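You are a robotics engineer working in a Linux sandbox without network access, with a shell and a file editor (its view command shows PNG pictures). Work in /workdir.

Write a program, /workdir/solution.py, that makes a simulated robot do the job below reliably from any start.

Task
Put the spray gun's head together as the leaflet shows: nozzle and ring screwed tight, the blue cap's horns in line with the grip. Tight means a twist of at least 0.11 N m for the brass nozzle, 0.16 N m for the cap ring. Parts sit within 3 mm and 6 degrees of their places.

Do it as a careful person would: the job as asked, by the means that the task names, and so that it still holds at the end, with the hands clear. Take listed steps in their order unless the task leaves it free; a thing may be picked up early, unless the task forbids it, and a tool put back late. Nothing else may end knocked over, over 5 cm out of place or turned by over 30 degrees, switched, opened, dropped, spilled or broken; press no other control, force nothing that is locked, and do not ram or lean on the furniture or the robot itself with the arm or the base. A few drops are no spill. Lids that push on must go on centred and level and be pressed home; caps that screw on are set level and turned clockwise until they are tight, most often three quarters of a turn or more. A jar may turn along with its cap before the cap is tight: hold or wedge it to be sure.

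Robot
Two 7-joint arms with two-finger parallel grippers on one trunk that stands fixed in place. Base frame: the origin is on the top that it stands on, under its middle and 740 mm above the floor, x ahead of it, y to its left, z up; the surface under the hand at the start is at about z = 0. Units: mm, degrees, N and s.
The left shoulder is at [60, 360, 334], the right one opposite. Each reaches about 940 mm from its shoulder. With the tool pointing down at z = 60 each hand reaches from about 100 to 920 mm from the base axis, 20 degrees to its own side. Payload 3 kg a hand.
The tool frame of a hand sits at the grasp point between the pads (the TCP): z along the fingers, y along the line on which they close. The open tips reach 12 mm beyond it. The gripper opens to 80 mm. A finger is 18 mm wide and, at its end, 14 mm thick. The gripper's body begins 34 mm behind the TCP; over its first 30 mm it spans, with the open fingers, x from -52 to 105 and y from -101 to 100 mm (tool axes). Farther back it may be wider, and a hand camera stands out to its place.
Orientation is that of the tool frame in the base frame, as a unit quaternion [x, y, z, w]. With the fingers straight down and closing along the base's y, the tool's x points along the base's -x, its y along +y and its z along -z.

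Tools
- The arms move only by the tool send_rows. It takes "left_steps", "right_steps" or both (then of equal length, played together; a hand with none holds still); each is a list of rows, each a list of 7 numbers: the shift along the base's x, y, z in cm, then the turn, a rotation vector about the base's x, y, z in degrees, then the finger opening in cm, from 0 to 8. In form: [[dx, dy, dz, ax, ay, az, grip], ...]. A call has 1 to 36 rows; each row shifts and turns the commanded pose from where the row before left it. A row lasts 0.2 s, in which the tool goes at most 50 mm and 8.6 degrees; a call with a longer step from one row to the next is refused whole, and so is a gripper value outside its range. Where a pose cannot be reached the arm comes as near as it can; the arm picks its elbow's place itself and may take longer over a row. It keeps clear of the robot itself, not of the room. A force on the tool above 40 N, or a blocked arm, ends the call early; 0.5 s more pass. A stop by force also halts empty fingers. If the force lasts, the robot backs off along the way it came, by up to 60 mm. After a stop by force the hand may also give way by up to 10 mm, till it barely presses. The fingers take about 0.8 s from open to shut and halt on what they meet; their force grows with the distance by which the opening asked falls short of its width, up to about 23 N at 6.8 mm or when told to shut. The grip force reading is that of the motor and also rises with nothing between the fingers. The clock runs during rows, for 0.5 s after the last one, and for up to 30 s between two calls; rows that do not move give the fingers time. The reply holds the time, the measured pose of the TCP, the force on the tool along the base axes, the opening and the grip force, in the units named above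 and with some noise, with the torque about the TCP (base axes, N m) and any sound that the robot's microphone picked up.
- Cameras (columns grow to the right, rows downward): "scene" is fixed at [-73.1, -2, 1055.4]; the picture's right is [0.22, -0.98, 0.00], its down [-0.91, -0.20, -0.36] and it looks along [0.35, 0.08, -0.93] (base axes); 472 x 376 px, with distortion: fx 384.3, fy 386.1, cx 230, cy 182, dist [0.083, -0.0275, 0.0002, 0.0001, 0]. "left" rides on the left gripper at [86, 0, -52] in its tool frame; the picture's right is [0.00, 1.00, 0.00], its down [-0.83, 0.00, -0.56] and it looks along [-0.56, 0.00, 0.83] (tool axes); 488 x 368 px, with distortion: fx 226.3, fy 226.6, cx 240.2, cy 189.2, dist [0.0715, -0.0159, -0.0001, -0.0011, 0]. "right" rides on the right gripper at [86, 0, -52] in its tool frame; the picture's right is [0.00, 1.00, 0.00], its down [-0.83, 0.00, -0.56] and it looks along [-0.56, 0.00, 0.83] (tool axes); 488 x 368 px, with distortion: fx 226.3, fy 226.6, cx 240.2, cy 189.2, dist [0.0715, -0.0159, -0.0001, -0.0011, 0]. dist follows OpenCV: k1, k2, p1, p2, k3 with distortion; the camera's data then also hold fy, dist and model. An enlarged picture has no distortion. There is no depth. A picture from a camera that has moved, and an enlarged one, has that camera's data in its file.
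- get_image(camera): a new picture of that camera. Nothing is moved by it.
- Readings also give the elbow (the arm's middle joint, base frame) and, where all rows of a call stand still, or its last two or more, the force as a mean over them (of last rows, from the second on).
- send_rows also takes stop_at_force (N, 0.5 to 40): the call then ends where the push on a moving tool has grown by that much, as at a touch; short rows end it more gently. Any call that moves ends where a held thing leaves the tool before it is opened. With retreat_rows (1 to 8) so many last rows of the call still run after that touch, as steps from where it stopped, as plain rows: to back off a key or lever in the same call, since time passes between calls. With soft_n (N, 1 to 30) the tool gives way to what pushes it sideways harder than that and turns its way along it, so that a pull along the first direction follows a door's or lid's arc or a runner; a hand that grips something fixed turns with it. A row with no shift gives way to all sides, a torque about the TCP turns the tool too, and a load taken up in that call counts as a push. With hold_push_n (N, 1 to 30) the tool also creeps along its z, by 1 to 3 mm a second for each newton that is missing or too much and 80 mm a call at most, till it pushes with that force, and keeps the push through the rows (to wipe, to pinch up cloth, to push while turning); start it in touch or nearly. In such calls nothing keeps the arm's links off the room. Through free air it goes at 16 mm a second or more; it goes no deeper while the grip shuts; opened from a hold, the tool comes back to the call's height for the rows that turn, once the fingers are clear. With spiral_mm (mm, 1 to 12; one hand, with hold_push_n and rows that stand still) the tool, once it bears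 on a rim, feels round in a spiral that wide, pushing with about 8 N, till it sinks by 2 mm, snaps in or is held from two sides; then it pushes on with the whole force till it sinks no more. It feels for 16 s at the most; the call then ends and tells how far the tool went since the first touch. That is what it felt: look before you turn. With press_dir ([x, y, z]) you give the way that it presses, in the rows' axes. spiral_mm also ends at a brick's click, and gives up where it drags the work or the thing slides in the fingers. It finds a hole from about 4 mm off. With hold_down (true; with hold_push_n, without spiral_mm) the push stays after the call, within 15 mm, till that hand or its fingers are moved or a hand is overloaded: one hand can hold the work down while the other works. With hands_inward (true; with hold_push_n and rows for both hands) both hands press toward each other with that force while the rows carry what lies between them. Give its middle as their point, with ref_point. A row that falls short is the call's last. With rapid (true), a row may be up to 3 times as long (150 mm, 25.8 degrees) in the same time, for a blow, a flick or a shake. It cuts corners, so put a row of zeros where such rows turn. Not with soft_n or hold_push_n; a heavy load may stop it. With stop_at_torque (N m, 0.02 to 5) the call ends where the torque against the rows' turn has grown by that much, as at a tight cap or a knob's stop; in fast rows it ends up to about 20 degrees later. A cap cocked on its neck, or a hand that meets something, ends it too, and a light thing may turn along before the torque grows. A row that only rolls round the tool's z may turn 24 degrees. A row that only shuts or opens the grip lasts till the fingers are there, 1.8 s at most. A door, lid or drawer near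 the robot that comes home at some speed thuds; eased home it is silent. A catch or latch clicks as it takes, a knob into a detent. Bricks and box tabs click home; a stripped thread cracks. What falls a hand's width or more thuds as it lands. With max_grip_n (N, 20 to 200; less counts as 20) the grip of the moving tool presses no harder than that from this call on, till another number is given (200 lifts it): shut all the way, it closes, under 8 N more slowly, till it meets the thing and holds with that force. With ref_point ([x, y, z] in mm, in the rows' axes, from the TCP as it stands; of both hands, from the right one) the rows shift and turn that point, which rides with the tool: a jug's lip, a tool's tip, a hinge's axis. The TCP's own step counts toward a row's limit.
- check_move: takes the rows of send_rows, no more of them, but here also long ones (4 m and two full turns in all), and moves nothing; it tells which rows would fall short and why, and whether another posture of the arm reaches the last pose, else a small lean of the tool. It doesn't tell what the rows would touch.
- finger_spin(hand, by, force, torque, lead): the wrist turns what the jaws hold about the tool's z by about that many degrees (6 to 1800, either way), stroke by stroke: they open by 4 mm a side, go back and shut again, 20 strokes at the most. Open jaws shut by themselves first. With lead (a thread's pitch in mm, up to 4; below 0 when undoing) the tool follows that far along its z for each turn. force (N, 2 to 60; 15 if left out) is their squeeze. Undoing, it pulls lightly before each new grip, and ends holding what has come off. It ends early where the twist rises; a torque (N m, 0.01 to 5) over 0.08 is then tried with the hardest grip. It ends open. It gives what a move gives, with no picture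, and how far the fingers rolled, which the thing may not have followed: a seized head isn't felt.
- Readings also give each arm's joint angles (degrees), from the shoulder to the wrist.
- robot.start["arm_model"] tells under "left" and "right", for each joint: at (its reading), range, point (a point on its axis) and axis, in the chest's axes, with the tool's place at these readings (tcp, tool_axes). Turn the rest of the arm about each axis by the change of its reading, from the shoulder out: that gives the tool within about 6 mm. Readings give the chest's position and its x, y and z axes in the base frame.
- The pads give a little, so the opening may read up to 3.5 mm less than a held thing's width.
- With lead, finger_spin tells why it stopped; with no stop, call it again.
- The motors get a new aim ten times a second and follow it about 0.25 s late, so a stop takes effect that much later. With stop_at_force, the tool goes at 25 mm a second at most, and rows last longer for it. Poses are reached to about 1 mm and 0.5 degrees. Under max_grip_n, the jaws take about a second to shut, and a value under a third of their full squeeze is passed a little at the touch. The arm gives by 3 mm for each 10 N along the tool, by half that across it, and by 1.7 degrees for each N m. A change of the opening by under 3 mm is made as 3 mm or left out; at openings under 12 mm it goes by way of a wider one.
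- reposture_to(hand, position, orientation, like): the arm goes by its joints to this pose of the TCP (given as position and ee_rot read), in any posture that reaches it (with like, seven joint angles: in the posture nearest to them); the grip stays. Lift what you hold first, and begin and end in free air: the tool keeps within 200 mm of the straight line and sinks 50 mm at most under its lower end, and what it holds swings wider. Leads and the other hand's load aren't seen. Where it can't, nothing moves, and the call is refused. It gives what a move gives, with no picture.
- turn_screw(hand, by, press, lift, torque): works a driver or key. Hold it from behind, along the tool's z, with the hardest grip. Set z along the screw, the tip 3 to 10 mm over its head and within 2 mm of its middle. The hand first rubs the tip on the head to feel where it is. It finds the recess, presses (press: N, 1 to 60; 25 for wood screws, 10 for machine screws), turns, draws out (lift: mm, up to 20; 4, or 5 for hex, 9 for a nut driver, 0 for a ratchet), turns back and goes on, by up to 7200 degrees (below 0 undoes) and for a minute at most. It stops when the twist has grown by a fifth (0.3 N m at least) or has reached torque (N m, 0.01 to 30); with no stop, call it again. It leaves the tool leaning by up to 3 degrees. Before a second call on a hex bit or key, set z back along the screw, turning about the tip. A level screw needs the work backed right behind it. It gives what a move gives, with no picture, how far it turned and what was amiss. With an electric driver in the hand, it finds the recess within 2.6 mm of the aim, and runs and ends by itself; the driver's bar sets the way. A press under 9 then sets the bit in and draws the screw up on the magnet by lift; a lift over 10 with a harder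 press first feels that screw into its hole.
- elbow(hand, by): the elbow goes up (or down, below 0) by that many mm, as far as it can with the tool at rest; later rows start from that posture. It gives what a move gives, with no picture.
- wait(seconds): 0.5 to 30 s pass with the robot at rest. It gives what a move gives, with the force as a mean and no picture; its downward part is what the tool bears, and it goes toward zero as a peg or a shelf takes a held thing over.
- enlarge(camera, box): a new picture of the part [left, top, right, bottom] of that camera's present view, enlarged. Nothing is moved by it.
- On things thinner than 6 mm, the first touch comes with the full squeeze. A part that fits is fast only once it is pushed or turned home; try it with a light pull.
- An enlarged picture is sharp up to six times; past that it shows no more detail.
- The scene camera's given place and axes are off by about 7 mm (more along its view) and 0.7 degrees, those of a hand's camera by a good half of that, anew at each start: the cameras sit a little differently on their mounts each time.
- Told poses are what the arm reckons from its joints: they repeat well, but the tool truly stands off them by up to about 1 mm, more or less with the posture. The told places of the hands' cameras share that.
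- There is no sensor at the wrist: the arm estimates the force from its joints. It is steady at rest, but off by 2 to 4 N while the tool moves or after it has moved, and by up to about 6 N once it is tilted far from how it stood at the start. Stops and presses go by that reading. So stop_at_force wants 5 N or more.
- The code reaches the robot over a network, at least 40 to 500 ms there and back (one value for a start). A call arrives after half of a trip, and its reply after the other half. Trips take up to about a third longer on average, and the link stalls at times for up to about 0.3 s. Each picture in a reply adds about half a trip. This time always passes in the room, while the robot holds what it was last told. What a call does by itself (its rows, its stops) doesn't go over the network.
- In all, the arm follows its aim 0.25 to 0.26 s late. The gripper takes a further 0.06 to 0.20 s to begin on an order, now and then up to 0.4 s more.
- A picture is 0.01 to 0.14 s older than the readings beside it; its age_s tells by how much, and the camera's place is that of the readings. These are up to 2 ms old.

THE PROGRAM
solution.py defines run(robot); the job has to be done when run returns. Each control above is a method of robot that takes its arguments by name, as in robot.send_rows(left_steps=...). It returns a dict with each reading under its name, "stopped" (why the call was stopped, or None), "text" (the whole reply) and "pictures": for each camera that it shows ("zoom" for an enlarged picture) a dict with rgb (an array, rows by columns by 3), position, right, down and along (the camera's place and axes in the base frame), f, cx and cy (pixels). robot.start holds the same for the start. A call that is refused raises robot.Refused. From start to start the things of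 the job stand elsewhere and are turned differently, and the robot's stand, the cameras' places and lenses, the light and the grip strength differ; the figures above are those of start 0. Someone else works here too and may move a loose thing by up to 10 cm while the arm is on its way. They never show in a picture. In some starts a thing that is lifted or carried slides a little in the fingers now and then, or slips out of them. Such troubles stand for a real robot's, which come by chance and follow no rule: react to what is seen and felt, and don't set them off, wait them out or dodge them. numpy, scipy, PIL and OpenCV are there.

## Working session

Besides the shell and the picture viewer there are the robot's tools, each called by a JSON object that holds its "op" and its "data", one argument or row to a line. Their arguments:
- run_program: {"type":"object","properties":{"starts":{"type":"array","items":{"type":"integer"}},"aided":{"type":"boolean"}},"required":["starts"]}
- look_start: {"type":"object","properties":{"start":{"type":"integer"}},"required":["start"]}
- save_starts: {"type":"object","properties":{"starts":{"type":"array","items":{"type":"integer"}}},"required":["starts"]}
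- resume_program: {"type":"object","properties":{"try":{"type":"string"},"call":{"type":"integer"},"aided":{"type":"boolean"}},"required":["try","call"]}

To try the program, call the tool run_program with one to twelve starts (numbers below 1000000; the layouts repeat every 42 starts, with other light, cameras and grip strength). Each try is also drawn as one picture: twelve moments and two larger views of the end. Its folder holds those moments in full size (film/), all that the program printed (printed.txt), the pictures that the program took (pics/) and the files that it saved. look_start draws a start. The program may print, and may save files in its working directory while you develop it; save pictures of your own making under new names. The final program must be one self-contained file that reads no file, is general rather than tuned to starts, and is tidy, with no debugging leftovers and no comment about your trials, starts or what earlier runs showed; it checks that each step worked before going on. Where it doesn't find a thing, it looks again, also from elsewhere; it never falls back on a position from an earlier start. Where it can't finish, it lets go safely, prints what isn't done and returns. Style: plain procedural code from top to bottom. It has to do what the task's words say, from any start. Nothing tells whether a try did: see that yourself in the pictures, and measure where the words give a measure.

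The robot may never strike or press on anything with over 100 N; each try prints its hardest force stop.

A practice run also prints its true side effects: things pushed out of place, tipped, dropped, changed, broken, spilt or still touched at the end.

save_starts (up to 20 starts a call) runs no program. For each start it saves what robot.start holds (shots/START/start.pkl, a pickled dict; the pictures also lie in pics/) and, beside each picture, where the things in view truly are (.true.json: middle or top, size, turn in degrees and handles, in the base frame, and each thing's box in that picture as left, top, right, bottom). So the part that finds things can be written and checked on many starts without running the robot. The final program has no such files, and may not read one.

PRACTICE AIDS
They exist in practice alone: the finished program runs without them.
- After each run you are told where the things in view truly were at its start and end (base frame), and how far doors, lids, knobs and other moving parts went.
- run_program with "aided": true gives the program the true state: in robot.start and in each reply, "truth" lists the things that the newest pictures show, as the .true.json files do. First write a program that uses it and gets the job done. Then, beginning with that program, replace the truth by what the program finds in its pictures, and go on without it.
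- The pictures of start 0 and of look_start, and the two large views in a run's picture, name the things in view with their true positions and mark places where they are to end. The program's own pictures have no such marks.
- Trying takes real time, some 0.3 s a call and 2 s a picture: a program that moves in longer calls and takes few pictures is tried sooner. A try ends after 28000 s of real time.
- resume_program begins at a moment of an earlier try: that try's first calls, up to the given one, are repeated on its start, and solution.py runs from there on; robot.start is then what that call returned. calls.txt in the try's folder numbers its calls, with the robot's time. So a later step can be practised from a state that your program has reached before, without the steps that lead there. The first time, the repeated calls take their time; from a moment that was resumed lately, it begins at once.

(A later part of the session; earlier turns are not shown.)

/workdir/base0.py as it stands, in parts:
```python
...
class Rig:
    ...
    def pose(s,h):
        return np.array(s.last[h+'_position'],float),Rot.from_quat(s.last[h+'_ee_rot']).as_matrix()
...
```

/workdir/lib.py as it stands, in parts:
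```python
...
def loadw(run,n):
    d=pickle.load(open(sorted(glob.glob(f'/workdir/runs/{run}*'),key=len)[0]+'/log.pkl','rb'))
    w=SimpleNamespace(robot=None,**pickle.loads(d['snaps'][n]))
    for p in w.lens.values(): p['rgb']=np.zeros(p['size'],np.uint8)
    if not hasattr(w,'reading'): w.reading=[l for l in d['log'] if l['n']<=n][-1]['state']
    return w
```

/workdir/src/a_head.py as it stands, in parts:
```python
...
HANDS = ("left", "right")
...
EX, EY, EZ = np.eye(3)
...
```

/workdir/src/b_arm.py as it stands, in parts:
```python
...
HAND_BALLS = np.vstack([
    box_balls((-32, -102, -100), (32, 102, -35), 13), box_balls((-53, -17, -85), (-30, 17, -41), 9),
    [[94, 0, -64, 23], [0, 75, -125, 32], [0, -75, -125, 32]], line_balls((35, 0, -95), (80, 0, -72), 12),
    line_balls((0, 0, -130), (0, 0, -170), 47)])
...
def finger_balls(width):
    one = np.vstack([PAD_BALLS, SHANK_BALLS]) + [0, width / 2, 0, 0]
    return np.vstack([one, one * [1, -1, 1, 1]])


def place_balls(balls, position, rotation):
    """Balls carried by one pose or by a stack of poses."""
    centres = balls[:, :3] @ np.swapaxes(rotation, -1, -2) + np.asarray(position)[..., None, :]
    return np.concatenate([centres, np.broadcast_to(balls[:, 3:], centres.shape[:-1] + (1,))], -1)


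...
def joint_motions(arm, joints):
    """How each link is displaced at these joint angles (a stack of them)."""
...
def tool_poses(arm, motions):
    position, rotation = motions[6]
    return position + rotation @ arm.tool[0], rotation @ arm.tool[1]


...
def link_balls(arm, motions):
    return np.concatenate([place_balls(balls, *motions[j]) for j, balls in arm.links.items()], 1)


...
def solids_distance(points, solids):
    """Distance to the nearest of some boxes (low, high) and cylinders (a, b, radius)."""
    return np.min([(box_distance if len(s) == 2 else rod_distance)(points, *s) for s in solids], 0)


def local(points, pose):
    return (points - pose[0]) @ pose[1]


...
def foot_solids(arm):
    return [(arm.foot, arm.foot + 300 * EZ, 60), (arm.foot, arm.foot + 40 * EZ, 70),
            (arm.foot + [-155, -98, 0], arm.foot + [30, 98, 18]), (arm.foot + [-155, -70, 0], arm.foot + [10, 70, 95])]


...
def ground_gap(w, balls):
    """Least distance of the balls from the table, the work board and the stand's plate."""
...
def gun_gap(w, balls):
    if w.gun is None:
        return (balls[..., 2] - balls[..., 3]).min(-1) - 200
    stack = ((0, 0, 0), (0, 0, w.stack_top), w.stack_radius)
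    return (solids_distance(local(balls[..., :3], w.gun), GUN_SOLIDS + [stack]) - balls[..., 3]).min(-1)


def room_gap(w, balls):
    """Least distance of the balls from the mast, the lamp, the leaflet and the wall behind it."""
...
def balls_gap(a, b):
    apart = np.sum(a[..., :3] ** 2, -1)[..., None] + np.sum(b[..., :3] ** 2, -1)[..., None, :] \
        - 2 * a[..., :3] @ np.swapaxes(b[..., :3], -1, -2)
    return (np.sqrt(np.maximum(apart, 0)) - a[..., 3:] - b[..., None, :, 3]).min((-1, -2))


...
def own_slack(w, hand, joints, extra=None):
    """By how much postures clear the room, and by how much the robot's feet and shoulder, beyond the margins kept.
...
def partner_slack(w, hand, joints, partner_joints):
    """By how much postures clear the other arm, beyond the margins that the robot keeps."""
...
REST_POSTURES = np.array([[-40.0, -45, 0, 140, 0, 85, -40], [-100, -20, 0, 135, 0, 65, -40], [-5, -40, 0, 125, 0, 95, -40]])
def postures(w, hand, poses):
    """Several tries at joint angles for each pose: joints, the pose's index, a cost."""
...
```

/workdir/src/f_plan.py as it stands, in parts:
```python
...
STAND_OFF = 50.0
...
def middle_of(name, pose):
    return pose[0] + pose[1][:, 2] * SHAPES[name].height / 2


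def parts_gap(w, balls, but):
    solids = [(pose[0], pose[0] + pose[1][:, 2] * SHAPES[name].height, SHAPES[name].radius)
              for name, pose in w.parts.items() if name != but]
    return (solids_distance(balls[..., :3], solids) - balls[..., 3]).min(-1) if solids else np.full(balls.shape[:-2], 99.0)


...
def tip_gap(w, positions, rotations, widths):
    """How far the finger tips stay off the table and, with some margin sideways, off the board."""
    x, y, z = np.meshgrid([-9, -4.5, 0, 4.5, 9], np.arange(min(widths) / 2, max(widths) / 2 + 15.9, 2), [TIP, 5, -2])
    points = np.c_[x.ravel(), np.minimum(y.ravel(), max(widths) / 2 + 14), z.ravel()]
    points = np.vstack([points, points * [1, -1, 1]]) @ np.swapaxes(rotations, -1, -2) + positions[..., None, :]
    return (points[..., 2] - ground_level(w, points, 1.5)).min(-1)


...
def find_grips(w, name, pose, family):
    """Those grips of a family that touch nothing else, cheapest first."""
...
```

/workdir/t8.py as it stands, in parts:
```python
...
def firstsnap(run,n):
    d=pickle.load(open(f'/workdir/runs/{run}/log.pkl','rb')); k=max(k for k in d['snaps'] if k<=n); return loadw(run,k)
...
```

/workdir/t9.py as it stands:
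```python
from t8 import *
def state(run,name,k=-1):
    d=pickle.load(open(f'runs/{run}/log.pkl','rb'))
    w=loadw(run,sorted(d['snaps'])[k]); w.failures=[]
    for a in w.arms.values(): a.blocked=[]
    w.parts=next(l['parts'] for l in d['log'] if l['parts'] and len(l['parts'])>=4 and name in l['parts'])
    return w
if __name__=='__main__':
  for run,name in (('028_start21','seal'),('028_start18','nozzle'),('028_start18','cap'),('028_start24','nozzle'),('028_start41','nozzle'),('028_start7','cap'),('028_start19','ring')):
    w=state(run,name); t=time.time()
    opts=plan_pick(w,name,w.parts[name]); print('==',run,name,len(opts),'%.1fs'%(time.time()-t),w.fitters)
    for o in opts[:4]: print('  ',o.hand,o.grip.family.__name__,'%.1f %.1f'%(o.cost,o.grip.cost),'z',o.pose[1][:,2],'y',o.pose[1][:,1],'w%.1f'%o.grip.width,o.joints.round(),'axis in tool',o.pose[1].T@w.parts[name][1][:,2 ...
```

{"op": "run_program", "data": {
  "starts": [18,21,24,41,7,19,30,31,35,4,6,10],
  "aided": true
}}

```text
start 18: the program ran to its end; ended at 665 s after 249 calls; force stops 0; side effects: none; picture: runs/029_start18/film.png
truly, at the start (base frame, mm): nozzle seal middle [219.0, 158.0, 14.0], turned -177.0 degrees; air baffle middle [234.0, 268.0, 14.0], turned -107.0 degrees; air cap middle [481.0, 123.0, 14.0], turned 77.0 degrees; brass nozzle middle [400.0, 101.0, 18.0], turned 166.0 degrees; cap ring middle [257.0, -265.0, 20.0], turned 13.0 degrees; spray gun leaflet middle [610.0, -43.0, 133.0], turned -87.0 degrees; spray gun middle [310.0, 13.0, 93.0], turned -90.0 degrees; spray gun work board middle [330.0, 0.0, 5.0], turned -90.0 degrees
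truly, at the end (base frame, mm): air cap middle [310.0, -4.0, 176.0], turned -89.0 degrees; brass nozzle middle [310.0, -5.0, 170.0], turned -83.0 degrees; cap ring middle [310.0, -5.0, 154.0], turned 33.0 degrees

start 21: the program ran to its end; ended at 913 s after 426 calls; force stops 0; side effects: none; picture: runs/029_start21/film.png
truly, at the start (base frame, mm): nozzle seal middle [209.0, 330.0, 10.0], turned -164.0 degrees; air baffle middle [286.0, 393.0, 14.0], turned 7.0 degrees; air cap middle [196.0, -100.0, 18.0], turned -84.0 degrees; brass nozzle middle [199.0, -32.0, 9.0], turned 127.0 degrees; cap ring middle [379.0, -15.0, 20.0], turned -143.0 degrees; spray gun leaflet middle [595.0, 161.0, 133.0], turned -86.0 degrees; spray gun middle [310.0, 163.0, 93.0], turned -90.0 degrees; spray gun work board middle [330.0, 150.0, 5.0], turned -90.0 degrees
truly, at the end (base frame, mm): nozzle seal middle [209.0, 330.0, 10.0], turned -164.0 degrees; air baffle middle [286.0, 393.0, 14.0], turned 7.0 degrees; air cap middle [196.0, -100.0, 18.0], turned -84.0 degrees; brass nozzle middle [199.0, -32.0, 9.0], turned 127.0 degrees; cap ring middle [379.0, -15.0, 20.0], turned -143.0 degrees

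start 24: the program ran to its end; ended at 1091 s after 352 calls; force stops 0; side effects: none; picture: runs/029_start24/film.png
truly, at the start (base frame, mm): nozzle seal middle [157.0, -198.0, 9.0], turned 91.0 degrees; air baffle middle [221.0, -64.0, 11.0], turned -117.0 degrees; air cap middle [364.0, -541.0, 27.0], turned 34.0 degrees; brass nozzle middle [346.0, -309.0, 18.0], turned -155.0 degrees; cap ring middle [282.0, -642.0, 17.0], turned 18.0 degrees; spray gun middle [260.0, -337.0, 93.0], turned -90.0 degrees; spray gun leaflet middle [561.0, -347.0, 133.0], turned -89.0 degrees; spray gun work board middle [280.0, -350.0, 5.0], turned -90.0 degrees
truly, at the end (base frame, mm): nozzle seal middle [259.0, -355.0, 153.0], turned -89.0 degrees; air baffle middle [259.0, -355.0, 154.0], turned 113.0 degrees; air cap middle [259.0, -355.0, 176.0], turned -92.0 degrees; brass nozzle middle [259.0, -355.0, 170.0], turned -11.0 degrees; cap ring middle [259.0, -355.0, 154.0], turned 24.0 degrees

start 41: the program ran to its end; ended at 676 s after 262 calls; force stops 0; side effects: none; picture: runs/029_start41/film.png
truly, at the start (base frame, mm): nozzle seal middle [27.0, 161.0, 5.0], turned -86.0 degrees; air baffle middle [305.0, 114.0, 14.0], turned 167.0 degrees; air cap middle [318.0, -250.0, 27.0], turned -136.0 degrees; brass nozzle middle [299.0, -104.0, 18.0], turned -165.0 degrees; cap ring middle [109.0, -74.0, 18.0], turned -65.0 degrees; spray gun leaflet middle [486.0, -134.0, 133.0], turned -91.0 degrees; spray gun middle [210.0, 13.0, 93.0], turned -90.0 degrees
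truly, at the end (base frame, mm): air baffle middle [210.0, -6.0, 154.0], turned 157.0 degrees; air cap middle [209.0, -6.0, 176.0], turned -89.0 degrees; brass nozzle middle [210.0, -5.0, 170.0], turned 136.0 degrees; cap ring middle [210.0, -5.0, 154.0], turned -47.0 degrees

start 7: the program ran to its end; ended at 782 s after 363 calls; force stops 0; side effects: none; picture: runs/029_start7/film.png
truly, at the start (base frame, mm): nozzle seal middle [252.0, 217.0, 14.0], turned -79.0 degrees; air baffle middle [289.0, 297.0, 5.0], turned -144.0 degrees; air cap middle [303.0, -318.0, 14.0], turned 170.0 degrees; brass nozzle middle [231.0, -99.0, 18.0], turned 4.0 degrees; cap ring middle [456.0, 76.0, 17.0], turned 37.0 degrees; spray gun leaflet middle [613.0, -56.0, 133.0], turned -93.0 degrees; spray gun middle [310.0, 13.0, 93.0], turned -90.0 degrees; spray gun work board middle [330.0, 0.0, 5.0], turned -90.0 degrees
truly, at the end (base frame, mm): air cap middle [309.0, -5.0, 176.0], turned 87.0 degrees; brass nozzle middle [309.0, -5.0, 170.0], turned 122.0 degrees; cap ring middle [309.0, -5.0, 154.0], turned -176.0 degrees

start 19: the program ran to its end; ended at 677 s after 241 calls; force stops 0; side effects: none; picture: runs/029_start19/film.png
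truly, at the start (base frame, mm): nozzle seal middle [139.0, 44.0, 5.0], turned 74.0 degrees; air baffle middle [419.0, 3.0, 14.0], turned 94.0 degrees; air cap middle [417.0, 55.0, 27.0], turned 109.0 degrees; brass nozzle middle [167.0, 31.0, 9.0], turned -176.0 degrees; cap ring middle [334.0, -349.0, 16.0], turned 90.0 degrees; spray gun leaflet middle [600.0, -98.0, 133.0], turned -86.0 degrees
truly, at the end (base frame, mm): nozzle seal middle [310.0, -56.0, 153.0], turned 73.0 degrees; air baffle middle [310.0, -56.0, 154.0], turned 92.0 degrees; air cap middle [310.0, -56.0, 176.0], turned 91.0 degrees; brass nozzle middle [310.0, -55.0, 170.0], turned 8.0 degrees; cap ring middle [310.0, -55.0, 154.0], turned -130.0 degrees

start 30: the program ran to its end; ended at 754 s after 268 calls; force stops 0; side effects: none; picture: runs/029_start30/film.png
truly, at the start (base frame, mm): nozzle seal middle [191.0, 217.0, 5.0], turned -21.0 degrees; air baffle middle [442.0, 241.0, 14.0], turned -155.0 degrees; air cap middle [262.0, -237.0, 27.0], turned -150.0 degrees; brass nozzle middle [202.0, -274.0, 9.0], turned -15.0 degrees; cap ring middle [331.0, -285.0, 18.0], turned -167.0 degrees; spray gun leaflet middle [606.0, -51.0, 133.0], turned -91.0 degrees; spray gun middle [310.0, 13.0, 93.0], turned -90.0 degrees; spray gun work board middle [330.0, 0.0, 5.0], turned -90.0 degrees
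truly, at the end (base frame, mm): air baffle middle [311.0, -5.0, 154.0], turned 0.0 degrees; air cap middle [311.0, -5.0, 176.0], turned -90.0 degrees; brass nozzle middle [310.0, -5.0, 170.0], turned -99.0 degrees; cap ring middle [310.0, -5.0, 154.0], turned 68.0 degrees

start 31: the program ran to its end; ended at 679 s after 262 calls; force stops 0; side effects: none; picture: runs/029_start31/film.png
truly, at the start (base frame, mm): nozzle seal middle [159.0, 213.0, 10.0], turned 27.0 degrees; air baffle middle [155.0, 77.0, 10.0], turned -36.0 degrees; air cap middle [257.0, -208.0, 27.0], turned -25.0 degrees; brass nozzle middle [198.0, -148.0, 18.0], turned 35.0 degrees; cap ring middle [219.0, -274.0, 20.0], turned 116.0 degrees; spray gun leaflet middle [531.0, -11.0, 133.0], turned -85.0 degrees; spray gun middle [260.0, 13.0, 93.0], turned -90.0 degrees
truly, at the end (base frame, mm): nozzle seal middle [261.0, -5.0, 153.0], turned 10.0 degrees; air baffle middle [260.0, -5.0, 154.0], turned -175.0 degrees; air cap middle [260.0, -5.0, 176.0], turned 93.0 degrees; brass nozzle middle [260.0, -5.0, 170.0], turned -103.0 degrees; cap ring middle [260.0, -5.0, 154.0], turned 100.0 degrees

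start 35: the program ran to its end; ended at 717 s after 267 calls; force stops 0; side effects: none; picture: runs/029_start35/film.png
truly, at the start (base frame, mm): nozzle seal middle [136.0, 156.0, 5.0], turned -4.0 degrees; air baffle middle [453.0, 103.0, 11.0], turned 31.0 degrees; air cap middle [211.0, -281.0, 23.0], turned 58.0 degrees; brass nozzle middle [409.0, -300.0, 9.0], turned 69.0 degrees; cap ring middle [351.0, -274.0, 20.0], turned -23.0 degrees; spray gun leaflet middle [607.0, 16.0, 133.0], turned -92.0 degrees; spray gun middle [310.0, 13.0, 93.0], turned -90.0 degrees
truly, at the end (base frame, mm): nozzle seal middle [310.0, -5.0, 153.0], turned -50.0 degrees; air baffle middle [310.0, -4.0, 154.0], turned -85.0 degrees; air cap middle [310.0, -4.0, 176.0], turned 93.0 degrees; brass nozzle middle [310.0, -4.0, 170.0], turned -176.0 degrees; cap ring middle [310.0, -4.0, 154.0], turned -17.0 degrees

start 4: the program ran to its end; ended at 782 s after 285 calls; force stops 0; side effects: none; picture: runs/029_start4/film.png
truly, at the start (base frame, mm): nozzle seal middle [202.0, 281.0, 5.0], turned -33.0 degrees; air baffle middle [212.0, 57.0, 13.0], turned -158.0 degrees; air cap middle [306.0, -129.0, 27.0], turned 154.0 degrees; brass nozzle middle [187.0, -138.0, 9.0], turned -133.0 degrees; cap ring middle [404.0, 43.0, 20.0], turned 152.0 degrees; spray gun leaflet middle [569.0, 40.0, 133.0], turned -93.0 degrees; spray gun middle [310.0, 113.0, 93.0], turned -90.0 degrees
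truly, at the end (base frame, mm): nozzle seal middle [310.0, 96.0, 153.0], turned -49.0 degrees; air baffle middle [310.0, 95.0, 154.0], turned 111.0 degrees; air cap middle [309.0, 96.0, 176.0], turned -91.0 degrees; brass nozzle middle [310.0, 96.0, 170.0], turned 106.0 degrees; cap ring middle [404.0, 43.0, 20.0], turned 152.0 degrees; spray gun leaflet middle [569.0, 40.0, 133.0], turned -93.0 degrees; spray gun middle [310.0, 114.0, 93.0], turned -90.0 degrees; spray gun work board middle [330.0, 100.0, 5.0], turned -90.0 degrees

start 6: the program ran to its end; ended at 735 s after 279 calls; force stops 0; side effects: none; picture: runs/029_start6/film.png
truly, at the start (base frame, mm): nozzle seal middle [130.0, 151.0, 14.0], turned 45.0 degrees; air baffle middle [232.0, 285.0, 12.0], turned -129.0 degrees; air cap middle [362.0, 75.0, 22.0], turned -17.0 degrees; brass nozzle middle [321.0, -102.0, 18.0], turned -16.0 degrees; cap ring middle [209.0, -188.0, 20.0], turned 121.0 degrees; spray gun leaflet middle [502.0, 2.0, 133.0], turned -89.0 degrees
truly, at the end (base frame, mm): air cap middle [210.0, -5.0, 176.0], turned 86.0 degrees; brass nozzle middle [210.0, -5.0, 170.0], turned -74.0 degrees; cap ring middle [210.0, -5.0, 154.0], turned 115.0 degrees

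start 10: the program ran to its end; ended at 637 s after 251 calls; force stops 0; side effects: none; picture: runs/029_start10/film.png
truly, at the start (base frame, mm): nozzle seal middle [155.0, 150.0, 5.0], turned 9.0 degrees; air baffle middle [420.0, 25.0, 14.0], turned -42.0 degrees; air cap middle [196.0, -56.0, 22.0], turned -37.0 degrees; brass nozzle middle [309.0, -186.0, 18.0], turned -77.0 degrees; cap ring middle [303.0, -259.0, 20.0], turned 99.0 degrees; spray gun leaflet middle [604.0, -65.0, 133.0], turned -90.0 degrees; spray gun middle [310.0, 13.0, 93.0], turned -90.0 degrees; spray gun work board middle [330.0, 0.0, 5.0], turned -90.0 degrees
truly, at the end (base frame, mm): air baffle middle [311.0, -6.0, 154.0], turned -103.0 degrees; air cap middle [310.0, -6.0, 176.0], turned 89.0 degrees; brass nozzle middle [310.0, -5.0, 170.0], turned -64.0 degrees; cap ring middle [310.0, -5.0, 154.0], turned 109.0 degrees
```

```bash
cd /workdir; python3 sm.py 029 | cut -c1-900; grep -B4 BARE runs/029*/dbg.txt | grep -E 'on gun|BARE' | cut -c6-120; grep -h '^calls' runs/029*/dbg.txt
```

```text
4: seaR* <33 The seal: the fingers did not get round it> seaR* (90 refused right [ 50 22 27 137 2 33 -135] own [154 59] 60 partner [79 66] 50) seaR @ nozL* nozL s970 s88t s22t bafR capL @ h-0.9 <227 The ring: no hand gets at it> <240 The ring: no hand gets at it> <243 The ring: no hand gets at it> <246 The ring: no hand gets at it> <249 The ring: no hand gets at it> <252 The ring: no hand gets at it> <255 The ring: no hand gets at it> <258 The ring: no hand gets at it> <261 The ring: no hand gets at it> <264 The ring: no hand gets at it> <267 The ring: no hand gets at it> <270 The ring: no hand gets at it> <273 The ring: no hand gets at it> <276 The ring: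 no hand gets at it> <279 The ring: no hand gets at it> <282 The ring: no hand gets at it> <282 Stopping: the ring could not be put on. Not done: ring.>
6: seaR nozL* <74 The nozzle: it is not where it was seen> nozL* nozL* nozL @ s1103t s2t bafR* bafR @ capR* capR h0.7 rinL @ s960 s128t s1t h-3.2 OK
7: <27 The seal: the fingers do not get hold of it on the head> <34 The seal: the fingers do not get hold of it on the head> <41 The seal: the fingers do not get hold of it on the head> <48 The seal: the fingers do not get hold of it on the head> <55 The seal: the fingers do not get hold of it on the head> <62 The seal: the fingers do not get hold of it on the head> <69 The seal: the fingers do not get hold of it on the head> <76 The seal: the fingers do not get hold of it on the head> <83 The seal: the fingers do not get hold of it on the head> <90 The seal: the fingers do not get hold of it on the head> <97 The seal: the fingers do not get hold of it on the head> seaR @ nozL* nozL* <185 The nozzle: it is not where it was seen> nozL s1079t s36t bafR @ capR* capR h-0.2 rinR s1041t s2t h-4.9 s-120 h-4.9 h2.5 h0.1 s87t s1t h-2.2 OK
10: seaR @ nozL* nozL* nozR @ s1093t s2t bafR @ capL @ h-14.4 h4.2 h0.1 rinL s1052t s2t h-1.4 OK
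18: seaR @ <48 The nozzle: it is not where it was seen> nozR* nozR* nozR @ s1061t s22t bafR @ capR* capR* capR @ h-6.4 h-1.0 rinL s1072t s2t h-0.1 OK
19: <30 The seal: it is not where it was seen> seaR nozR* nozR* nozR s980 s116t s2t bafL @ capL @ h2.2 h4.2 h0.6 rinR s930 s135t s1t h-0.7 OK
21: seaL* <36 The seal: the fingers did not get round it> seaL* <61 The seal: the fingers did not get round it> seaL* <87 The seal: the fingers did not get round it> seaL* <113 The seal: the fingers did not get round it> seaL* <139 The seal: the fingers did not get round it> seaL* <164 The seal: the fingers did not get round it> seaL* <188 The seal: the fingers did not get round it> seaL* <214 The seal: the fingers did not get round it> seaL* <240 The seal: the fingers did not get round it> seaL* <266 The seal: the fingers did not get round it> seaL* <292 The seal: the fingers did not get round it> seaL* <318 The seal: the fingers did not get round it> seaL* <344 The seal: the fingers did not get round it> seaL* <370 The seal: the fingers did not get round it> seaL* <396 The seal: the fingers did not get round it> seaL* <422 The seal: the fingers did not get round it> <422 Stopping: the 
24: seaL* seaL @ <75 The nozzle: it is not where it was seen> nozR* nozR* nozL s1107t s2t bafL capR* capL @ h80.3 h45.0 h6.5 h-0.3 rinR* rinL s640 s420 s2t s1t h4.4 s-120 h4.4 h-0.4 s83t s2t h-0.4 OK
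30: seaR nozL* nozL* nozL @ s1056t s2t bafR @ <139 The baffle: it sits askew in the fingers> bafR @ capL @ h-0.7 rinL @ s950 s111t s1t h-6.6 s-120 h-6.6 h-1.5 s110t s1t h1.1 OK
31: seaR* seaR @ nozL* nozL* nozL* nozR @ s1066t s22t bafR @ capL @ h-0.9 rinL @ s960 s111t s1t h1.7 OK
35: seaR @ nozR* nozR [78  99] dq27 stopped (right hand): the held thing left the tool; the commanded pose is now the measured one ['sto] <79 The nozzle: it has slipped out of the fingers> nozR [94 -198] stopped in row 4 (right hand): the held thing left the tool; the commanded pose is now the measured one ] <95 The nozzle: it has slipped out of the fingers> nozR [114 157] dq21 stopped (right hand): the held thing left the tool; the commanded pose is now the measured one ['hea] <115 The nozzle: it has slipped out of the fingers> nozL s960 s115t s2t bafL @ capL* capL @ h0.3 rinL @ s940 s112t s1t h3.1 OK
41: seaR* seaR @ nozL* nozR* [103 ] stopped in row 4 (right hand): the held thing left the tool; the commanded pose is now the measured one ['st] <104 The nozzle: it has slipped out of the fingers> nozR s1061t s60 bafR @ capL h-0.0 <187 The ring: no hand gets at it> (200 refused left [ 73 8 14 143 -26 38 -114] own [139 89] 850 partner [35 24] 80) rinL* rinL s970 s85t s2t h2.2 OK
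029_start10/dbg.txt-   on gun seal [-3.1 -4.7 29.6] [-1.  25.8  0.2] 0.2 0.0
029_start10/dbg.txt:BARE False
029_start18/dbg.txt-   on gun seal [-2.8  0.4 29.7] [10.4  0.3  0. ] 0.22 0.0
029_start18/dbg.txt:BARE False
029_start19/dbg.txt-   on gun seal [ 3.1  2.9 -1.3] [-1.9 18.   1.9] 0.22 0.06
029_start19/dbg.txt:BARE False
029_start21/dbg.txt-   on gun seal [ 2.9 -3.9 -0.4] [37.9  5.7  1.3] 0.31 0.14
029_start21/dbg.txt:BARE False
029_start24/dbg.txt-   on gun seal [ 2.8 -3.6 -1.5] [27.1  8.5  1.9] 0.23 0.0
029_start24/dbg.txt:BARE False
029_start30/dbg.txt-   on gun seal [ 1.4 -4.7 29.6] [-2.2 28.3  0.5] 0.21 0.0
029_start30/dbg.txt:BARE False
029_start31/dbg.txt-   on gun seal [ 1.3  2.8 -2. ] [-2.6 20.4  0.6] 0.17 0.08
029_start31/dbg.txt:BARE False
029_start35/dbg.txt-   on gun seal [ 3.9 -1.4 29.7] [19.5 17.1 -0.4] 0.22 0.0
029_start35/dbg.txt:BARE False
029_start4/dbg.txt-   on gun seal [ 3.2 -3.5 -0.6] [37.1  6.8  1.5] 0.23 0.29
029_start4/dbg.txt:BARE False
029_start41/dbg.txt-   on gun seal [-0.2 -4.4 -1.9] [17.8  8.4 -0.9] 0.2 0.05
029_start41/dbg.txt:BARE False
029_start6/dbg.txt-   on gun seal [ 1.4  2.9 -2.6] [-0.2 21.8  0. ] 0.24 0.05
029_start6/dbg.txt:BARE False
029_start7/dbg.txt-   on gun seal [ 5.7  3.6 11.9] [ 1.4 15.8 -0.2] 0.45 0.0
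029_start7/dbg.txt:BARE True
calls 251 pics 78 real 1011 cpu 125
calls 249 pics 73 real 1107 cpu 159
calls 241 pics 65 real 936 cpu 100
calls 426 pics 243 real 1629 cpu 571
calls 352 pics 83 real 1389 cpu 208
calls 268 pics 67 real 1021 cpu 107
calls 262 pics 63 real 1075 cpu 143
calls 267 pics 76 real 1026 cpu 127
calls 284 pics 115 real 1410 cpu 408
calls 261 pics 72 real 1181 cpu 186
calls 279 pics 73 real 1223 cpu 193
calls 363 pics 97 real 1161 cpu 163
```

```bash
cd /workdir && sed -n '/BARE/,$p' runs/029_start21/dbg.txt | grep -v recognise | head -48 | cut -c1-330; grep -h "finger " runs/029_start41/dbg.txt | cut -c1-400
```

```text
BARE False
SNAP 27 30.6
  [28] 46.5 repost r  p[481.1, -126.5, 396.3] F[0.5, 1.3, 0.1] T[-0.29, 0.35, -0.15] w29.2/0.0 q[27, -14, 2, 124, -1, 70, -18] dq0  
  [29] 48.9 repost r  p[382.9, -387.7, 537.5] F[1.1, -0.3, 0.8] T[-0.05, 0.28, -0.12] w29.2/0.0 q[-4, -40, -1, 125, 0, 95, -40] dq1  
  [30] 50.2 send_r l  p[299.4, 561.0, 457.9] F[-0.7, -0.1, 0.5] T[0.11, -0.18, 0.03] w32.2/0.0 q[-41, -45, 0, 140, 0, 85, -40]  
  [31] 53.2 repost l  p[502.3, 611.5, 309.5] F[-0.9, 1.1, 0.2] T[-0.14, 0.03, -0.09] w32.2/0.1 q[-59, -15, 28, 145, 63, 29, -5] dq4  
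  [32] 55.5 repost l  p[314.5, 563.1, 120.6] F[-0.6, 1.6, 1.6] T[-0.18, 0.03, -0.14] w32.2/0.0 q[-81, 12, 59, 150, 131, -24, 28] dq4  
  [33] 56.9 repost l  p[212.5, 339.7, 69.5] F[-0.2, 1.9, 0.4] T[-0.1, -0.06, 0.03] w32.2/0.0 q[-73, 27, 77, 167, 136, -21, 58] dq2  
   board [ 0.9 -0. ] [0.8]
GRIP seal left False turning_grips [204.1 328.8  18.5] [-0.  -0.2 -1. ] [ 0.1 -1.   0.2] [ 9.2  0.  11.7] 2.2
  [35] 62.6 send_r l  p[210.5, 339.3, 68.4] F[0.2, 1.9, 0.6] T[-0.07, -0.15, -0.04] w32.2/0.1 q[-73, 24, 79, 168, 138, -17, 55]  ["left hand out of reach, approached as far as the arm can: row 2 (row 2: the arm would meet the robot's body; short by 4.0 mm and 4.0 degrees)"]
  [36] 63.4 send_r l {'stop_at_force': 20} p[210.5, 339.4, 68.3] F[0.2, 2.0, 0.6] T[-0.09, -0.14, -0.05] w32.2/0.1 q[-73, 24, 79, 168, 138, -17, 55]  ["left hand out of reach, approached as far as the arm can: row 1 (row 1: the arm would meet the robot's body; short by 5.0 mm and 5.0 degrees)"]
The seal: the fingers did not get round it. Beginning again.
SNAP 36 63.4
  [37] 65.5 repost l  p[427.7, 356.9, 139.1] F[-1.2, 1.0, -0.1] T[-0.03, 0.12, -0.03] w32.2/0.1 q[-51, -10, 64, 160, 120, 10, 39] dq2  
  [38] 67.5 repost l  p[449.7, 201.7, 256.0] F[0.6, -0.7, -1.4] T[-0.08, -0.09, -0.11] w32.2/0.0 q[-29, -24, 41, 153, 67, 56, 20] dq2  
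  [39] 69.5 repost l  p[280.0, 271.2, 365.0] F[-0.2, -0.7, 0.1] T[0.07, 0.05, 0.06] w32.2/0.1 q[-11, -40, 22, 146, 15, 104, 1] dq1  
  [48] 77.3 repost l  p[359.3, 145.1, 454.7] F[0.9, -1.1, 0.6] T[0.17, 0.01, -0.09] w32.2/0.0 q[25, -16, 2, 116, 15, 108, 28] dq1  
  [55] 94.2 repost l  p[475.5, 58.2, 277.3] F[-0.8, -1.0, -0.3] T[0.11, -0.06, -0.04] w32.2/0.1 q[-3, -9, 33, 141, 68, 41, 32] dq2  
  [56] 96.5 repost l  p[316.0, 373.9, 135.7] F[-0.4, 0.6, 1.2] T[-0.03, 0.04, 0.02] w32.2/0.0 q[-28, -1, 60, 166, 121, -25, 35] dq8  
  [57] 98.4 repost l  p[214.7, 340.4, 69.7] F[-0.1, 1.0, 0.1] T[0.1, -0.12, 0.0] w32.2/0.0 q[-72, 27, 76, 166, 138, -21, 55] dq1  
   board [ 0.3 -0. ] [0.8]
GRIP seal left False turning_grips [206.6 329.2  20.1] [-0.1 -0.2 -1. ] [ 0.1 -1.   0.2] [ 9.6  0.  11.6] 3.6
  [59] 106.2 send_r l  p[212.4, 339.7, 68.3] F[-2.2, 1.4, 0.6] T[-0.22, -0.42, 0.04] w32.2/0.1 q[-72, 26, 77, 167, 137, -19, 54]  
  [60] 108.1 send_r l {'stop_at_force': 12} p[209.1, 332.8, 38.8] F[-1.9, -0.5, 0.2] T[-0.08, -0.16, -0.15] w32.2/0.0 q[-53, 23, 61, 168, 130, -10, 64]  ["left hand out of reach, approached as far as the arm can: row 5 (row 5: the arm would meet the robot's body; short by 5.0 mm and 0.0 degrees)"]
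  [61] 109.9 send_r l {'stop_at_force': 20} p[213.6, 339.1, 68.2] F[-1.0, 0.0, -0.5] T[-0.07, -0.25, -0.02] w32.2/0.1 q[-72, 26, 77, 167, 137, -19, 54]  
The seal: the fingers did not get round it. Beginning again.
SNAP 61 109.9
  [62] 114.0 repost l  p[486.4, 449.8, 157.2] F[-2.6, -0.5, 2.8] T[-0.04, -0.31, 0.13] w32.2/0.1 q[-94, 16, 90, 149, 104, -4, 69] dq1  
  [63] 115.8 repost l  p[512.4, 411.6, 190.9] F[-0.3, 1.0, -1.0] T[-0.24, -0.06, -0.13] w32.2/0.1 q[-64, -8, 54, 151, 81, 34, 50] dq1  
  [64] 117.7 repost l  p[433.0, 250.5, 280.6] F[0.2, -0.7, -1.4] T[0.0, -0.04, -0.2] w32.2/0.0 q[-21, -22, 24, 149, 44, 67, 33] dq1  
  [65] 119.6 repost l  p[281.3, 271.2, 365.1] F[-0.5, -1.9, 0.4] T[0.35, -0.2, -0.31] w32.2/0.1 q[18, -37, -3, 146, 7, 101, 16] dq1  
  [74] 132.6 repost l  p[359.6, 145.7, 454.2] F[-0.9, -1.3, 1.1] T[0.11, -0.16, -0.24] w32.2/0.1 q[24, -16, 2, 116, 15, 108, 27] dq2  
  [81] 158.9 repost l  p[476.8, 59.1, 277.1] F[0.2, -0.8, -0.3] T[-0.01, -0.05, 0.03] w32.2/0.1 q[-4, -9, 33, 141, 68, 41, 31] dq2  
  [82] 161.3 repost l  p[315.9, 373.8, 135.7] F[-0.9, -0.2, 2.0] T[-0.04, -0.2, 0.01] w32.2/0.1 q[-32, -2, 64, 166, 121, -25, 36] dq4  
  [83] 163.1 repost l  p[214.0, 340.8, 68.7] F[-0.1, 1.1, 0.5] T[0.0, -0.09, -0.11] w32.2/0.0 q[-72, 28, 76, 166, 136, -21, 57] dq2  
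   board [-0.2  0. ] [0.8]
GRIP seal left False turning_grips [205.7 328.8  20.2] [-0.1 -0.2 -1. ] [ 0.2 -1.   0.2] [ 9.6  0.  12.1] 3.9
  [85] 171.3 send_r l  p[212.3, 339.2, 68.6] F[0.5, -0.1, -0.3] T[0.13, 0.0, -0.03] w32.2/0.1 q[-73, 28, 77, 167, 136, -20, 56]  
  [86] 173.2 send_r l {'stop_at_force': 12} p[208.8, 333.2, 38.2] F[0.6, -0.3, 1.0] T[0.05, -0.14, 0.02] w32.2/0.1 q[-53, 25, 61, 168, 130, -11, 66]  ["left hand out of reach, approached as far as the arm can: row 5 (row 5: the arm would meet the robot's body; short by 5.0 mm and 0.0 degrees)"]
  [87] 175.0 send_r l {'stop_at_force': 20} p[212.6, 339.0, 69.1] F[-1.0, -1.0, 0.6] T[0.11, -0.18, -0.2] w32.2/0.0 q[-72, 27, 77, 167, 137, -20, 57]  
The seal: the fingers did not get round it. Beginning again.
SNAP 87 175.0
  [88] 179.2 repost l  p[487.5, 454.7, 157.6] F[-0.8, -0.2, -0.5] T[-0.07, -0.18, -0.01] w32.2/0.1 q[-94, 17, 89, 148, 104, -5, 71] dq2  
  [89] 180.9 repost l  p[514.0, 415.8, 190.0] F[-1.5, 0.9, 0.2] T[-0.24, -0.21, -0.2] w32.2/0.1 q[-66, -8, 56, 151, 81, 34, 52] dq1  
  [90] 182.9 repost l  p[434.5, 252.9, 278.9] F[0.4, 0.6, -1.9] T[-0.19, 0.03, -0.11] w32.2/0.0 q[-22, -22, 25, 149, 43, 67, 34] dq2  
  [91] 184.8 repost l  p[280.1, 271.8, 364.5] F[1.7, 0.0, 0.3] T[0.32, -0.02, -0.14] w32.2/0.0 q[18, -37, -3, 147, 7, 101, 16] dq1  
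  [100] 197.5 repost l  p[359.6, 145.3, 454.1] F[1.7, -0.5, 0.6] T[0.14, 0.03, -0.19] w32.2/0.1 q[24, -16, 2, 117, 15, 108, 27] dq2  
  [134] 318.0 finger r {'by': 1800, 'force': 15, 'torque': 0.13, 'lead': 1.0} p[210.1, -6.2, 172.1] F[-0.6, 0.8, -1.3] T[0.08, -0.1, 0.04] w29.6/0.1 q[46, -11, 22, 158, 8, 33, -33] the twist at the wrist rose to the torque asked for ['fingers rolled: 1061.0', 'strokes: 8', 'stopped: the twist at the wrist rose to the torque asked for']
  [140] 338.3 finger r {'by': 60, 'force': 15, 'torque': 0.18, 'lead': 1.0} p[209.9, -6.0, 171.8] F[0.3, 0.5, 0.9] T[0.06, -0.03, -0.01] w30.4/0.1 q[42, -12, 27, 158, 10, 33, -3]  ['fingers rolled: 60.0', 'strokes: 2']
  [241] 613.3 finger l {'by': 1800, 'force': 15, 'torque': 0.19, 'lead': 1.5} p[209.9, -5.3, 163.6] F[-0.4, -0.9, -0.2] T[-0.09, 0.08, 0.17] w64.4/0.1 q[59, -8, 9, 157, 1, 30, -194]  ['fingers rolled: 970.0', 'strokes: 6']
  [247] 644.0 finger l {'by': 1800, 'force': 15, 'torque': 0.19, 'lead': 1.5} p[210.1, -5.4, 164.1] F[-1.2, 0.6, -0.9] T[-0.25, 0.0, 0.06] w64.4/0.1 q[51, -8, 18, 157, 4, 30, -119] the twist at the wrist rose to the torque asked for ['fingers rolled: 85.0', 'strokes: 3', 'stopped: the twist at the wrist rose to the torque asked for']
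  [253] 663.3 finger l {'by': 60, 'force': 15, 'torque': 0.27, 'lead': 1.5} p[208.9, -5.0, 163.9] F[-0.6, -1.2, 0.6] T[-0.05, -0.04, 0.0] w64.4/0.0 q[52, -8, 17, 157, 4, 30, -125] the twist at the wrist rose to the torque asked for ['fingers rolled: 2.0', 'strokes: 2', 'stopped: the twist at the wrist rose to the torque asked for']
```

```bash
cd /workdir && cat > t12.py <<'E'
from t9 import *
for run,name,n in (('029_start4','ring',227),('029_start41','ring',187)):
    w=firstsnap(run,n); pose=w.parts.get(name) 
    if not pose: w=firstsnap(run,n-3); pose=w.parts[name]
    print('==',run,middle_of(name,pose),'axis',pose[1][:,2],'rel gun',local(middle_of(name,pose),w.gun),'leaf',local(middle_of(name,pose),w.leaflet),w.stack_top,w.fitters)
    for fam in (seating_grips,turning_grips,carrying_grips):
        st=[]
        for tool,origins,costs,width in fam(name,pose):
            positions=pose[0]-origins@tool.T; widths=(width-1,width+8)
            gap=tip_gap(w,positions,tool,widths); cost=np.where(gap>1,costs,np.inf); k=cost.argmin()
            if not np.isfinite(cost[k]): continue
            way = positions[k] + np.array([0 * EZ, -tool[:, 2] * STAND_OFF / 2, -tool[:, 2] * STAND_OFF, EZ * 25, EZ * STAND_OFF]); R=np.tile(tool,(5,1,1))
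            body=place_balls(HAND_BALLS,way,R); f=place_balls(np.vstack([finger_balls(x) for x in widths]),way,R)
            st.append((cost[k],gap[k],ground_gap(w,body).min()-4,gun_gap(w,body).min()-6,room_gap(w,body).min()-6,parts_gap(w,body,name).min()-3,gun_gap(w,f).min()-3,room_gap(w,f).min()-4,parts_gap(w,f,name).min()-2,width,*tool[:,2]*100,*tool[:,1]*100))
        ok=np.array(st); g=find_grips(w,name,pose,fam)
        print(fam.__name__,len(ok),'grips',len(g))
        if len(ok): print(ok[np.argsort(-ok[:,2:9].min(1))][:3].round(1))
        for h in HANDS if g else ():
            j,o,c=postures(w,h,[x.pose for x in g])
            if len(j):
                room,own=own_slack(w,h,j); P=np.array([partner_slack(w,h,j,r) for r in REST_POSTURES]); ps=P.max(0); k=np.argsort(-np.minimum(np.minimum(room,own),ps))[:3]
                for i in k: print('  ',h,'room %.0f own %.0f'%(room[i],own[i]),P[:,i].round(),'c %.1f'%c[i],'gc %.1f'%g[o[i]].cost,g[o[i]].pose[1][:,2],g[o[i]].pose[1][:,1],j[i].round())
E
python3 t12.py
```

```text
== 029_start4 [403.57  43.93  19.59] axis [0. 0. 1.] rel gun [  94.11  -51.3  -129.4 ] leaf [-68.67  -3.41 -13.  ] 44.8 {'left': np.float64(2.8394430156983717), 'right': np.float64(0.0)}
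seating_grips 72 grips 0
[[   3.7    8.7   41.7   -1.2   -0.2   96.    24.7   47.3   97.    44.4   10.1   -2.7  -99.5  -25.9  -96.6    0. ]
 [   3.7    8.7   42.8  -10.1   -1.9   96.    13.9   52.8   97.    44.4   10.5   -0.   -99.5   -0.  -100.     0. ]
 [   0.4    8.6   44.7    3.1  -11.8   96.    32.6   46.6   97.    44.4   -0.    -0.  -100.   -25.9  -96.6    0. ]]
turning_grips 264 grips 0
[[  0.3   2.8  32.4  -4.4   7.7  96.   31.2  43.7  97.   44.4 -43.9  11.8 -89.1  25.9  96.6  -0. ]
 [  0.3   2.8  29.7  -5.7  -3.6  96.   37.9  34.6  97.   44.4 -39.3  22.7 -89.1  50.   86.6  -0. ]
 [  0.1   4.3  36.   -6.    3.3  96.   20.7  45.1  97.   44.4  15.1  -4.  -98.8 -25.9 -96.6   0. ]]
carrying_grips 168 grips 0
[[ 10.1   2.1  32.   -7.4   9.5  96.   29.8  45.   97.   44.4 -42.3  11.3 -89.9  25.9  96.6   0. ]
 [ 10.1   2.1  29.6  -8.1  -2.1  96.   36.6  35.8  97.   44.4 -38.   21.9 -89.9  50.   86.6   0. ]
 [ 10.    1.9  30.7 -10.    8.2  96.   17.3  42.3  97.   44.4  21.7  -5.8 -97.4 -25.9 -96.6   0. ]]
== 029_start41 [107.73 -72.77  17.51] axis [-0.34  0.01  0.94] rel gun [-102.38  -67.64 -131.21] leaf [-260.52   53.03 -113.09] 44.8 {'left': np.float64(0.728197238637134), 'right': np.float64(0.0)}
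seating_grips 72 grips 0
[[  0.4   6.2  33.6  -2.3  -2.5  96.   52.5  17.5  97.   44.4  34.1  -0.9 -94.  -49.3 -85.3 -17. ]
 [  3.7   5.6  32.2   4.6  -3.7  96.   41.8  36.   97.   44.4  27.1   6.7 -96.  -68.3 -68.9 -24.1]
 [  3.7   4.1  28.4  -5.   -5.9  96.   33.7  44.   97.   44.4  29.2   8.3 -95.3 -82.7 -47.8 -29.5]]
turning_grips 248 grips 1
[[  0.3   2.8  36.6   2.9   8.5  96.   51.   27.2  97.   44.4 -12.3   0.3 -99.2   2.6 100.   -0. ]
 [  0.3   4.7  35.6   4.5  -0.1  96.   44.1  35.9  97.   44.4 -10.5  12.  -98.7  26.9  95.9   8.8]
 [  0.2   3.7  44.4  16.4  -0.6  96.   61.9  22.8  97.   44.4   3.4  -0.1 -99.9   2.6 100.   -0. ]]
   left room -5 own 67 [ 63. 117.  57.] c 2.2 gc 1.3 [-0.12  0.   -0.99] [ 0.03  1.   -0.  ] [113.  26. -24. 142.  53.  22.  40.]
   left room -7 own 67 [ 63. 117.  57.] c 4.3 gc 1.3 [-0.12  0.   -0.99] [ 0.03  1.   -0.  ] [ 74.  23.   9. 146.  15.  13.  66.]
   left room -31 own 67 [ 63. 117.  57.] c 4.6 gc 1.3 [-0.12  0.   -0.99] [ 0.03  1.   -0.  ] [ 54.  25.  24. 146. -14.  13.  88.]
   right room -5 own 67 [171. 196. 181.] c 15.0 gc 1.3 [-0.12  0.   -0.99] [ 0.03  1.   -0.  ] [ 60.  15.  28. 167.  51.  -0.  37.]
   right room -17 own 67 [155. 183. 162.] c 13.0 gc 1.3 [-0.12  0.   -0.99] [ 0.03  1.   -0.  ] [ 73.  15.  17. 164.  65.   3.  27.]
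   right room -19 own 67 [145. 177. 151.] c 11.2 gc 1.3 [-0.12  0.   -0.99] [ 0.03  1.   -0.  ] [ 90.  14.   2. 163.  73.   7.  21.]
carrying_grips 160 grips 0
[[  10.3    1.2   40.7   15.6   -0.4   96.    61.    23.1   97.    44.6    0.     0.  -100.     0.   100.     0. ]
 [  13.     1.3   31.    -2.9    7.4   96.    30.7   52.6   97.    44.7   15.9   15.9  -97.4  -68.9  -68.9  -22.5]
 [  14.     1.1   22.1   18.6   -3.5   96.    64.    20.3   97.    47.4    0.    22.5  -97.4    0.    97.4   22.5]]
```

```bash
cd /workdir && for r in runs/029_start*; do echo -n "${r##*start}: "; grep -hE 'finger [lr]|TRUTH (brass|cap ring)' $r/dbg.txt | sed -E "s/.*'by': (-?[0-9]+).*'torque': ([0-9.]+).* w[0-9.]+\/.*rolled: (-?[0-9]+).*strokes: ([0-9]+)'(, 'stopped: the (t))?.*/[\2 \3\/\4\6]/; s/.*TRUTH.* yaw (-?[0-9]+).*/y\1/" | tr '\n' ' '; grep -hoE 'w[0-9.]+/[0-9.]+' $r/dbg.txt | cut -d/ -f2 | sort -n | tail -1; done
python3 - <<'E'
from lib import *
w=loadw('029_start21',27); arm=w.arms['left']
for q in ([-53,23,61,168,130,-10,64],[-73,24,79,168,138,-17,55],[-72,26,77,167,137,-19,54],[19,13,-14,170,34,38,-23]):
    q=np.array([q],float); m=joint_motions(arm,q); tool=tool_poses(arm,m); L=link_balls(arm,m); B=place_balls(HAND_BALLS,*tool); n1=len(arm.links[1]); n5=len(arm.links[5])
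    f=foot_solids(arm)
    fs=lambda b:(solids_distance(b[...,:3],f)-b[...,3]).min().round()
    print(q,tool[0].round(),'body-foot',fs(B),'wrist-foot',fs(L[:,-n5-3:]),'forearm-foot',fs(L[:,n1+len(arm.links[2]):-n5-3]),'body-l1',balls_gap(B,L[:,:n1]).round(),'wrist-l1',balls_gap(L[:,-n5-3:],L[:,:n1]).round(),'fing',fs(place_balls(finger_balls(32),*tool)),'body-forearm',balls_gap(B,L[:,n1+len(arm.links[2]):-n5-3]).round())
E
```

```text
10: [0.13 1093/8t] y-60 [0.18 2/2t] y-64 [0.19 1052/8t] y111 [0.27 2/2t] y109 40.7
18: [0.13 1061/8t] y-77 [0.18 22/2t] y-83 [0.19 1072/8t] y47 [0.27 2/2t] y33 21.8
19: [0.13 980/6] y129 [0.13 116/3t] y13 [0.18 2/2t] y8 [0.19 930/6] y18 [0.19 135/3t] y-126 [0.27 1/2t] y-130 41.6
21: 0.2
24: [0.13 1107/8t] y-7 [0.18 2/2t] y-11 [0.19 640/8] y105 [0.19 420/7] y44 [0.19 2/2t] y27 [0.27 1/2t] y24 [0.54 -120/2] y144 [0.19 83/3t] y38 [0.27 2/2t] y24 40.8
30: [0.13 1056/8t] y-99 [0.18 2/2t] y-99 [0.19 950/6] y-163 [0.19 111/3t] y72 [0.27 1/2t] y68 [0.54 -120/2] y-179 [0.19 110/3t] y74 [0.27 1/2t] y68 25.5
31: [0.13 1066/8t] y-97 [0.18 22/2t] y-103 [0.19 960/6] y-138 [0.19 111/3t] y104 [0.27 1/2t] y100 26.7
35: [0.13 960/6] y-60 [0.13 115/3t] y-173 [0.18 2/2t] y-176 [0.19 940/6] y124 [0.19 112/3t] y-15 [0.27 1/2t] y-17 36.6
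4: [0.13 970/6] y-136 [0.13 88/3t] y111 [0.18 22/2t] y106 35.8
41: [0.13 1061/8t] y140 [0.18 60/2] y136 [0.19 970/6] y63 [0.19 85/3t] y-41 [0.27 2/2t] y-47 28.8
6: [0.13 1103/8t] y-69 [0.18 2/2t] y-74 [0.19 960/6] y-81 [0.19 128/3t] y120 [0.27 1/2t] y115 24.8
7: [0.13 1079/8t] y131 [0.18 36/2t] y122 [0.19 1041/8t] y-172 [0.27 2/2t] y-174 [0.54 -120/2] y-66 [0.19 87/3t] y-170 [0.27 1/2t] y-176 41.8
[[-53.  23.  61. 168. 130. -10.  64.]] [[210. 337.  39.]] body-foot 44.0 wrist-foot 67.0 forearm-foot 78.0 body-l1 [75.] wrist-l1 [33.] fing 67.0 body-forearm [48.]
[[-73.  24.  79. 168. 138. -17.  55.]] [[212. 337.  69.]] body-foot 45.0 wrist-foot 66.0 forearm-foot 93.0 body-l1 [42.] wrist-l1 [19.] fing 70.0 body-forearm [45.]
[[-72.  26.  77. 167. 137. -19.  54.]] [[212. 338.  68.]] body-foot 47.0 wrist-foot 72.0 forearm-foot 97.0 body-l1 [47.] wrist-l1 [27.] fing 71.0 body-forearm [44.]
[[ 19.  13. -14. 170.  34.  38. -23.]] [[214. 330.  21.]] body-foot 34.0 wrist-foot 79.0 forearm-foot 83.0 body-l1 [152.] wrist-l1 [73.] fing 67.0 body-forearm [64.]
```

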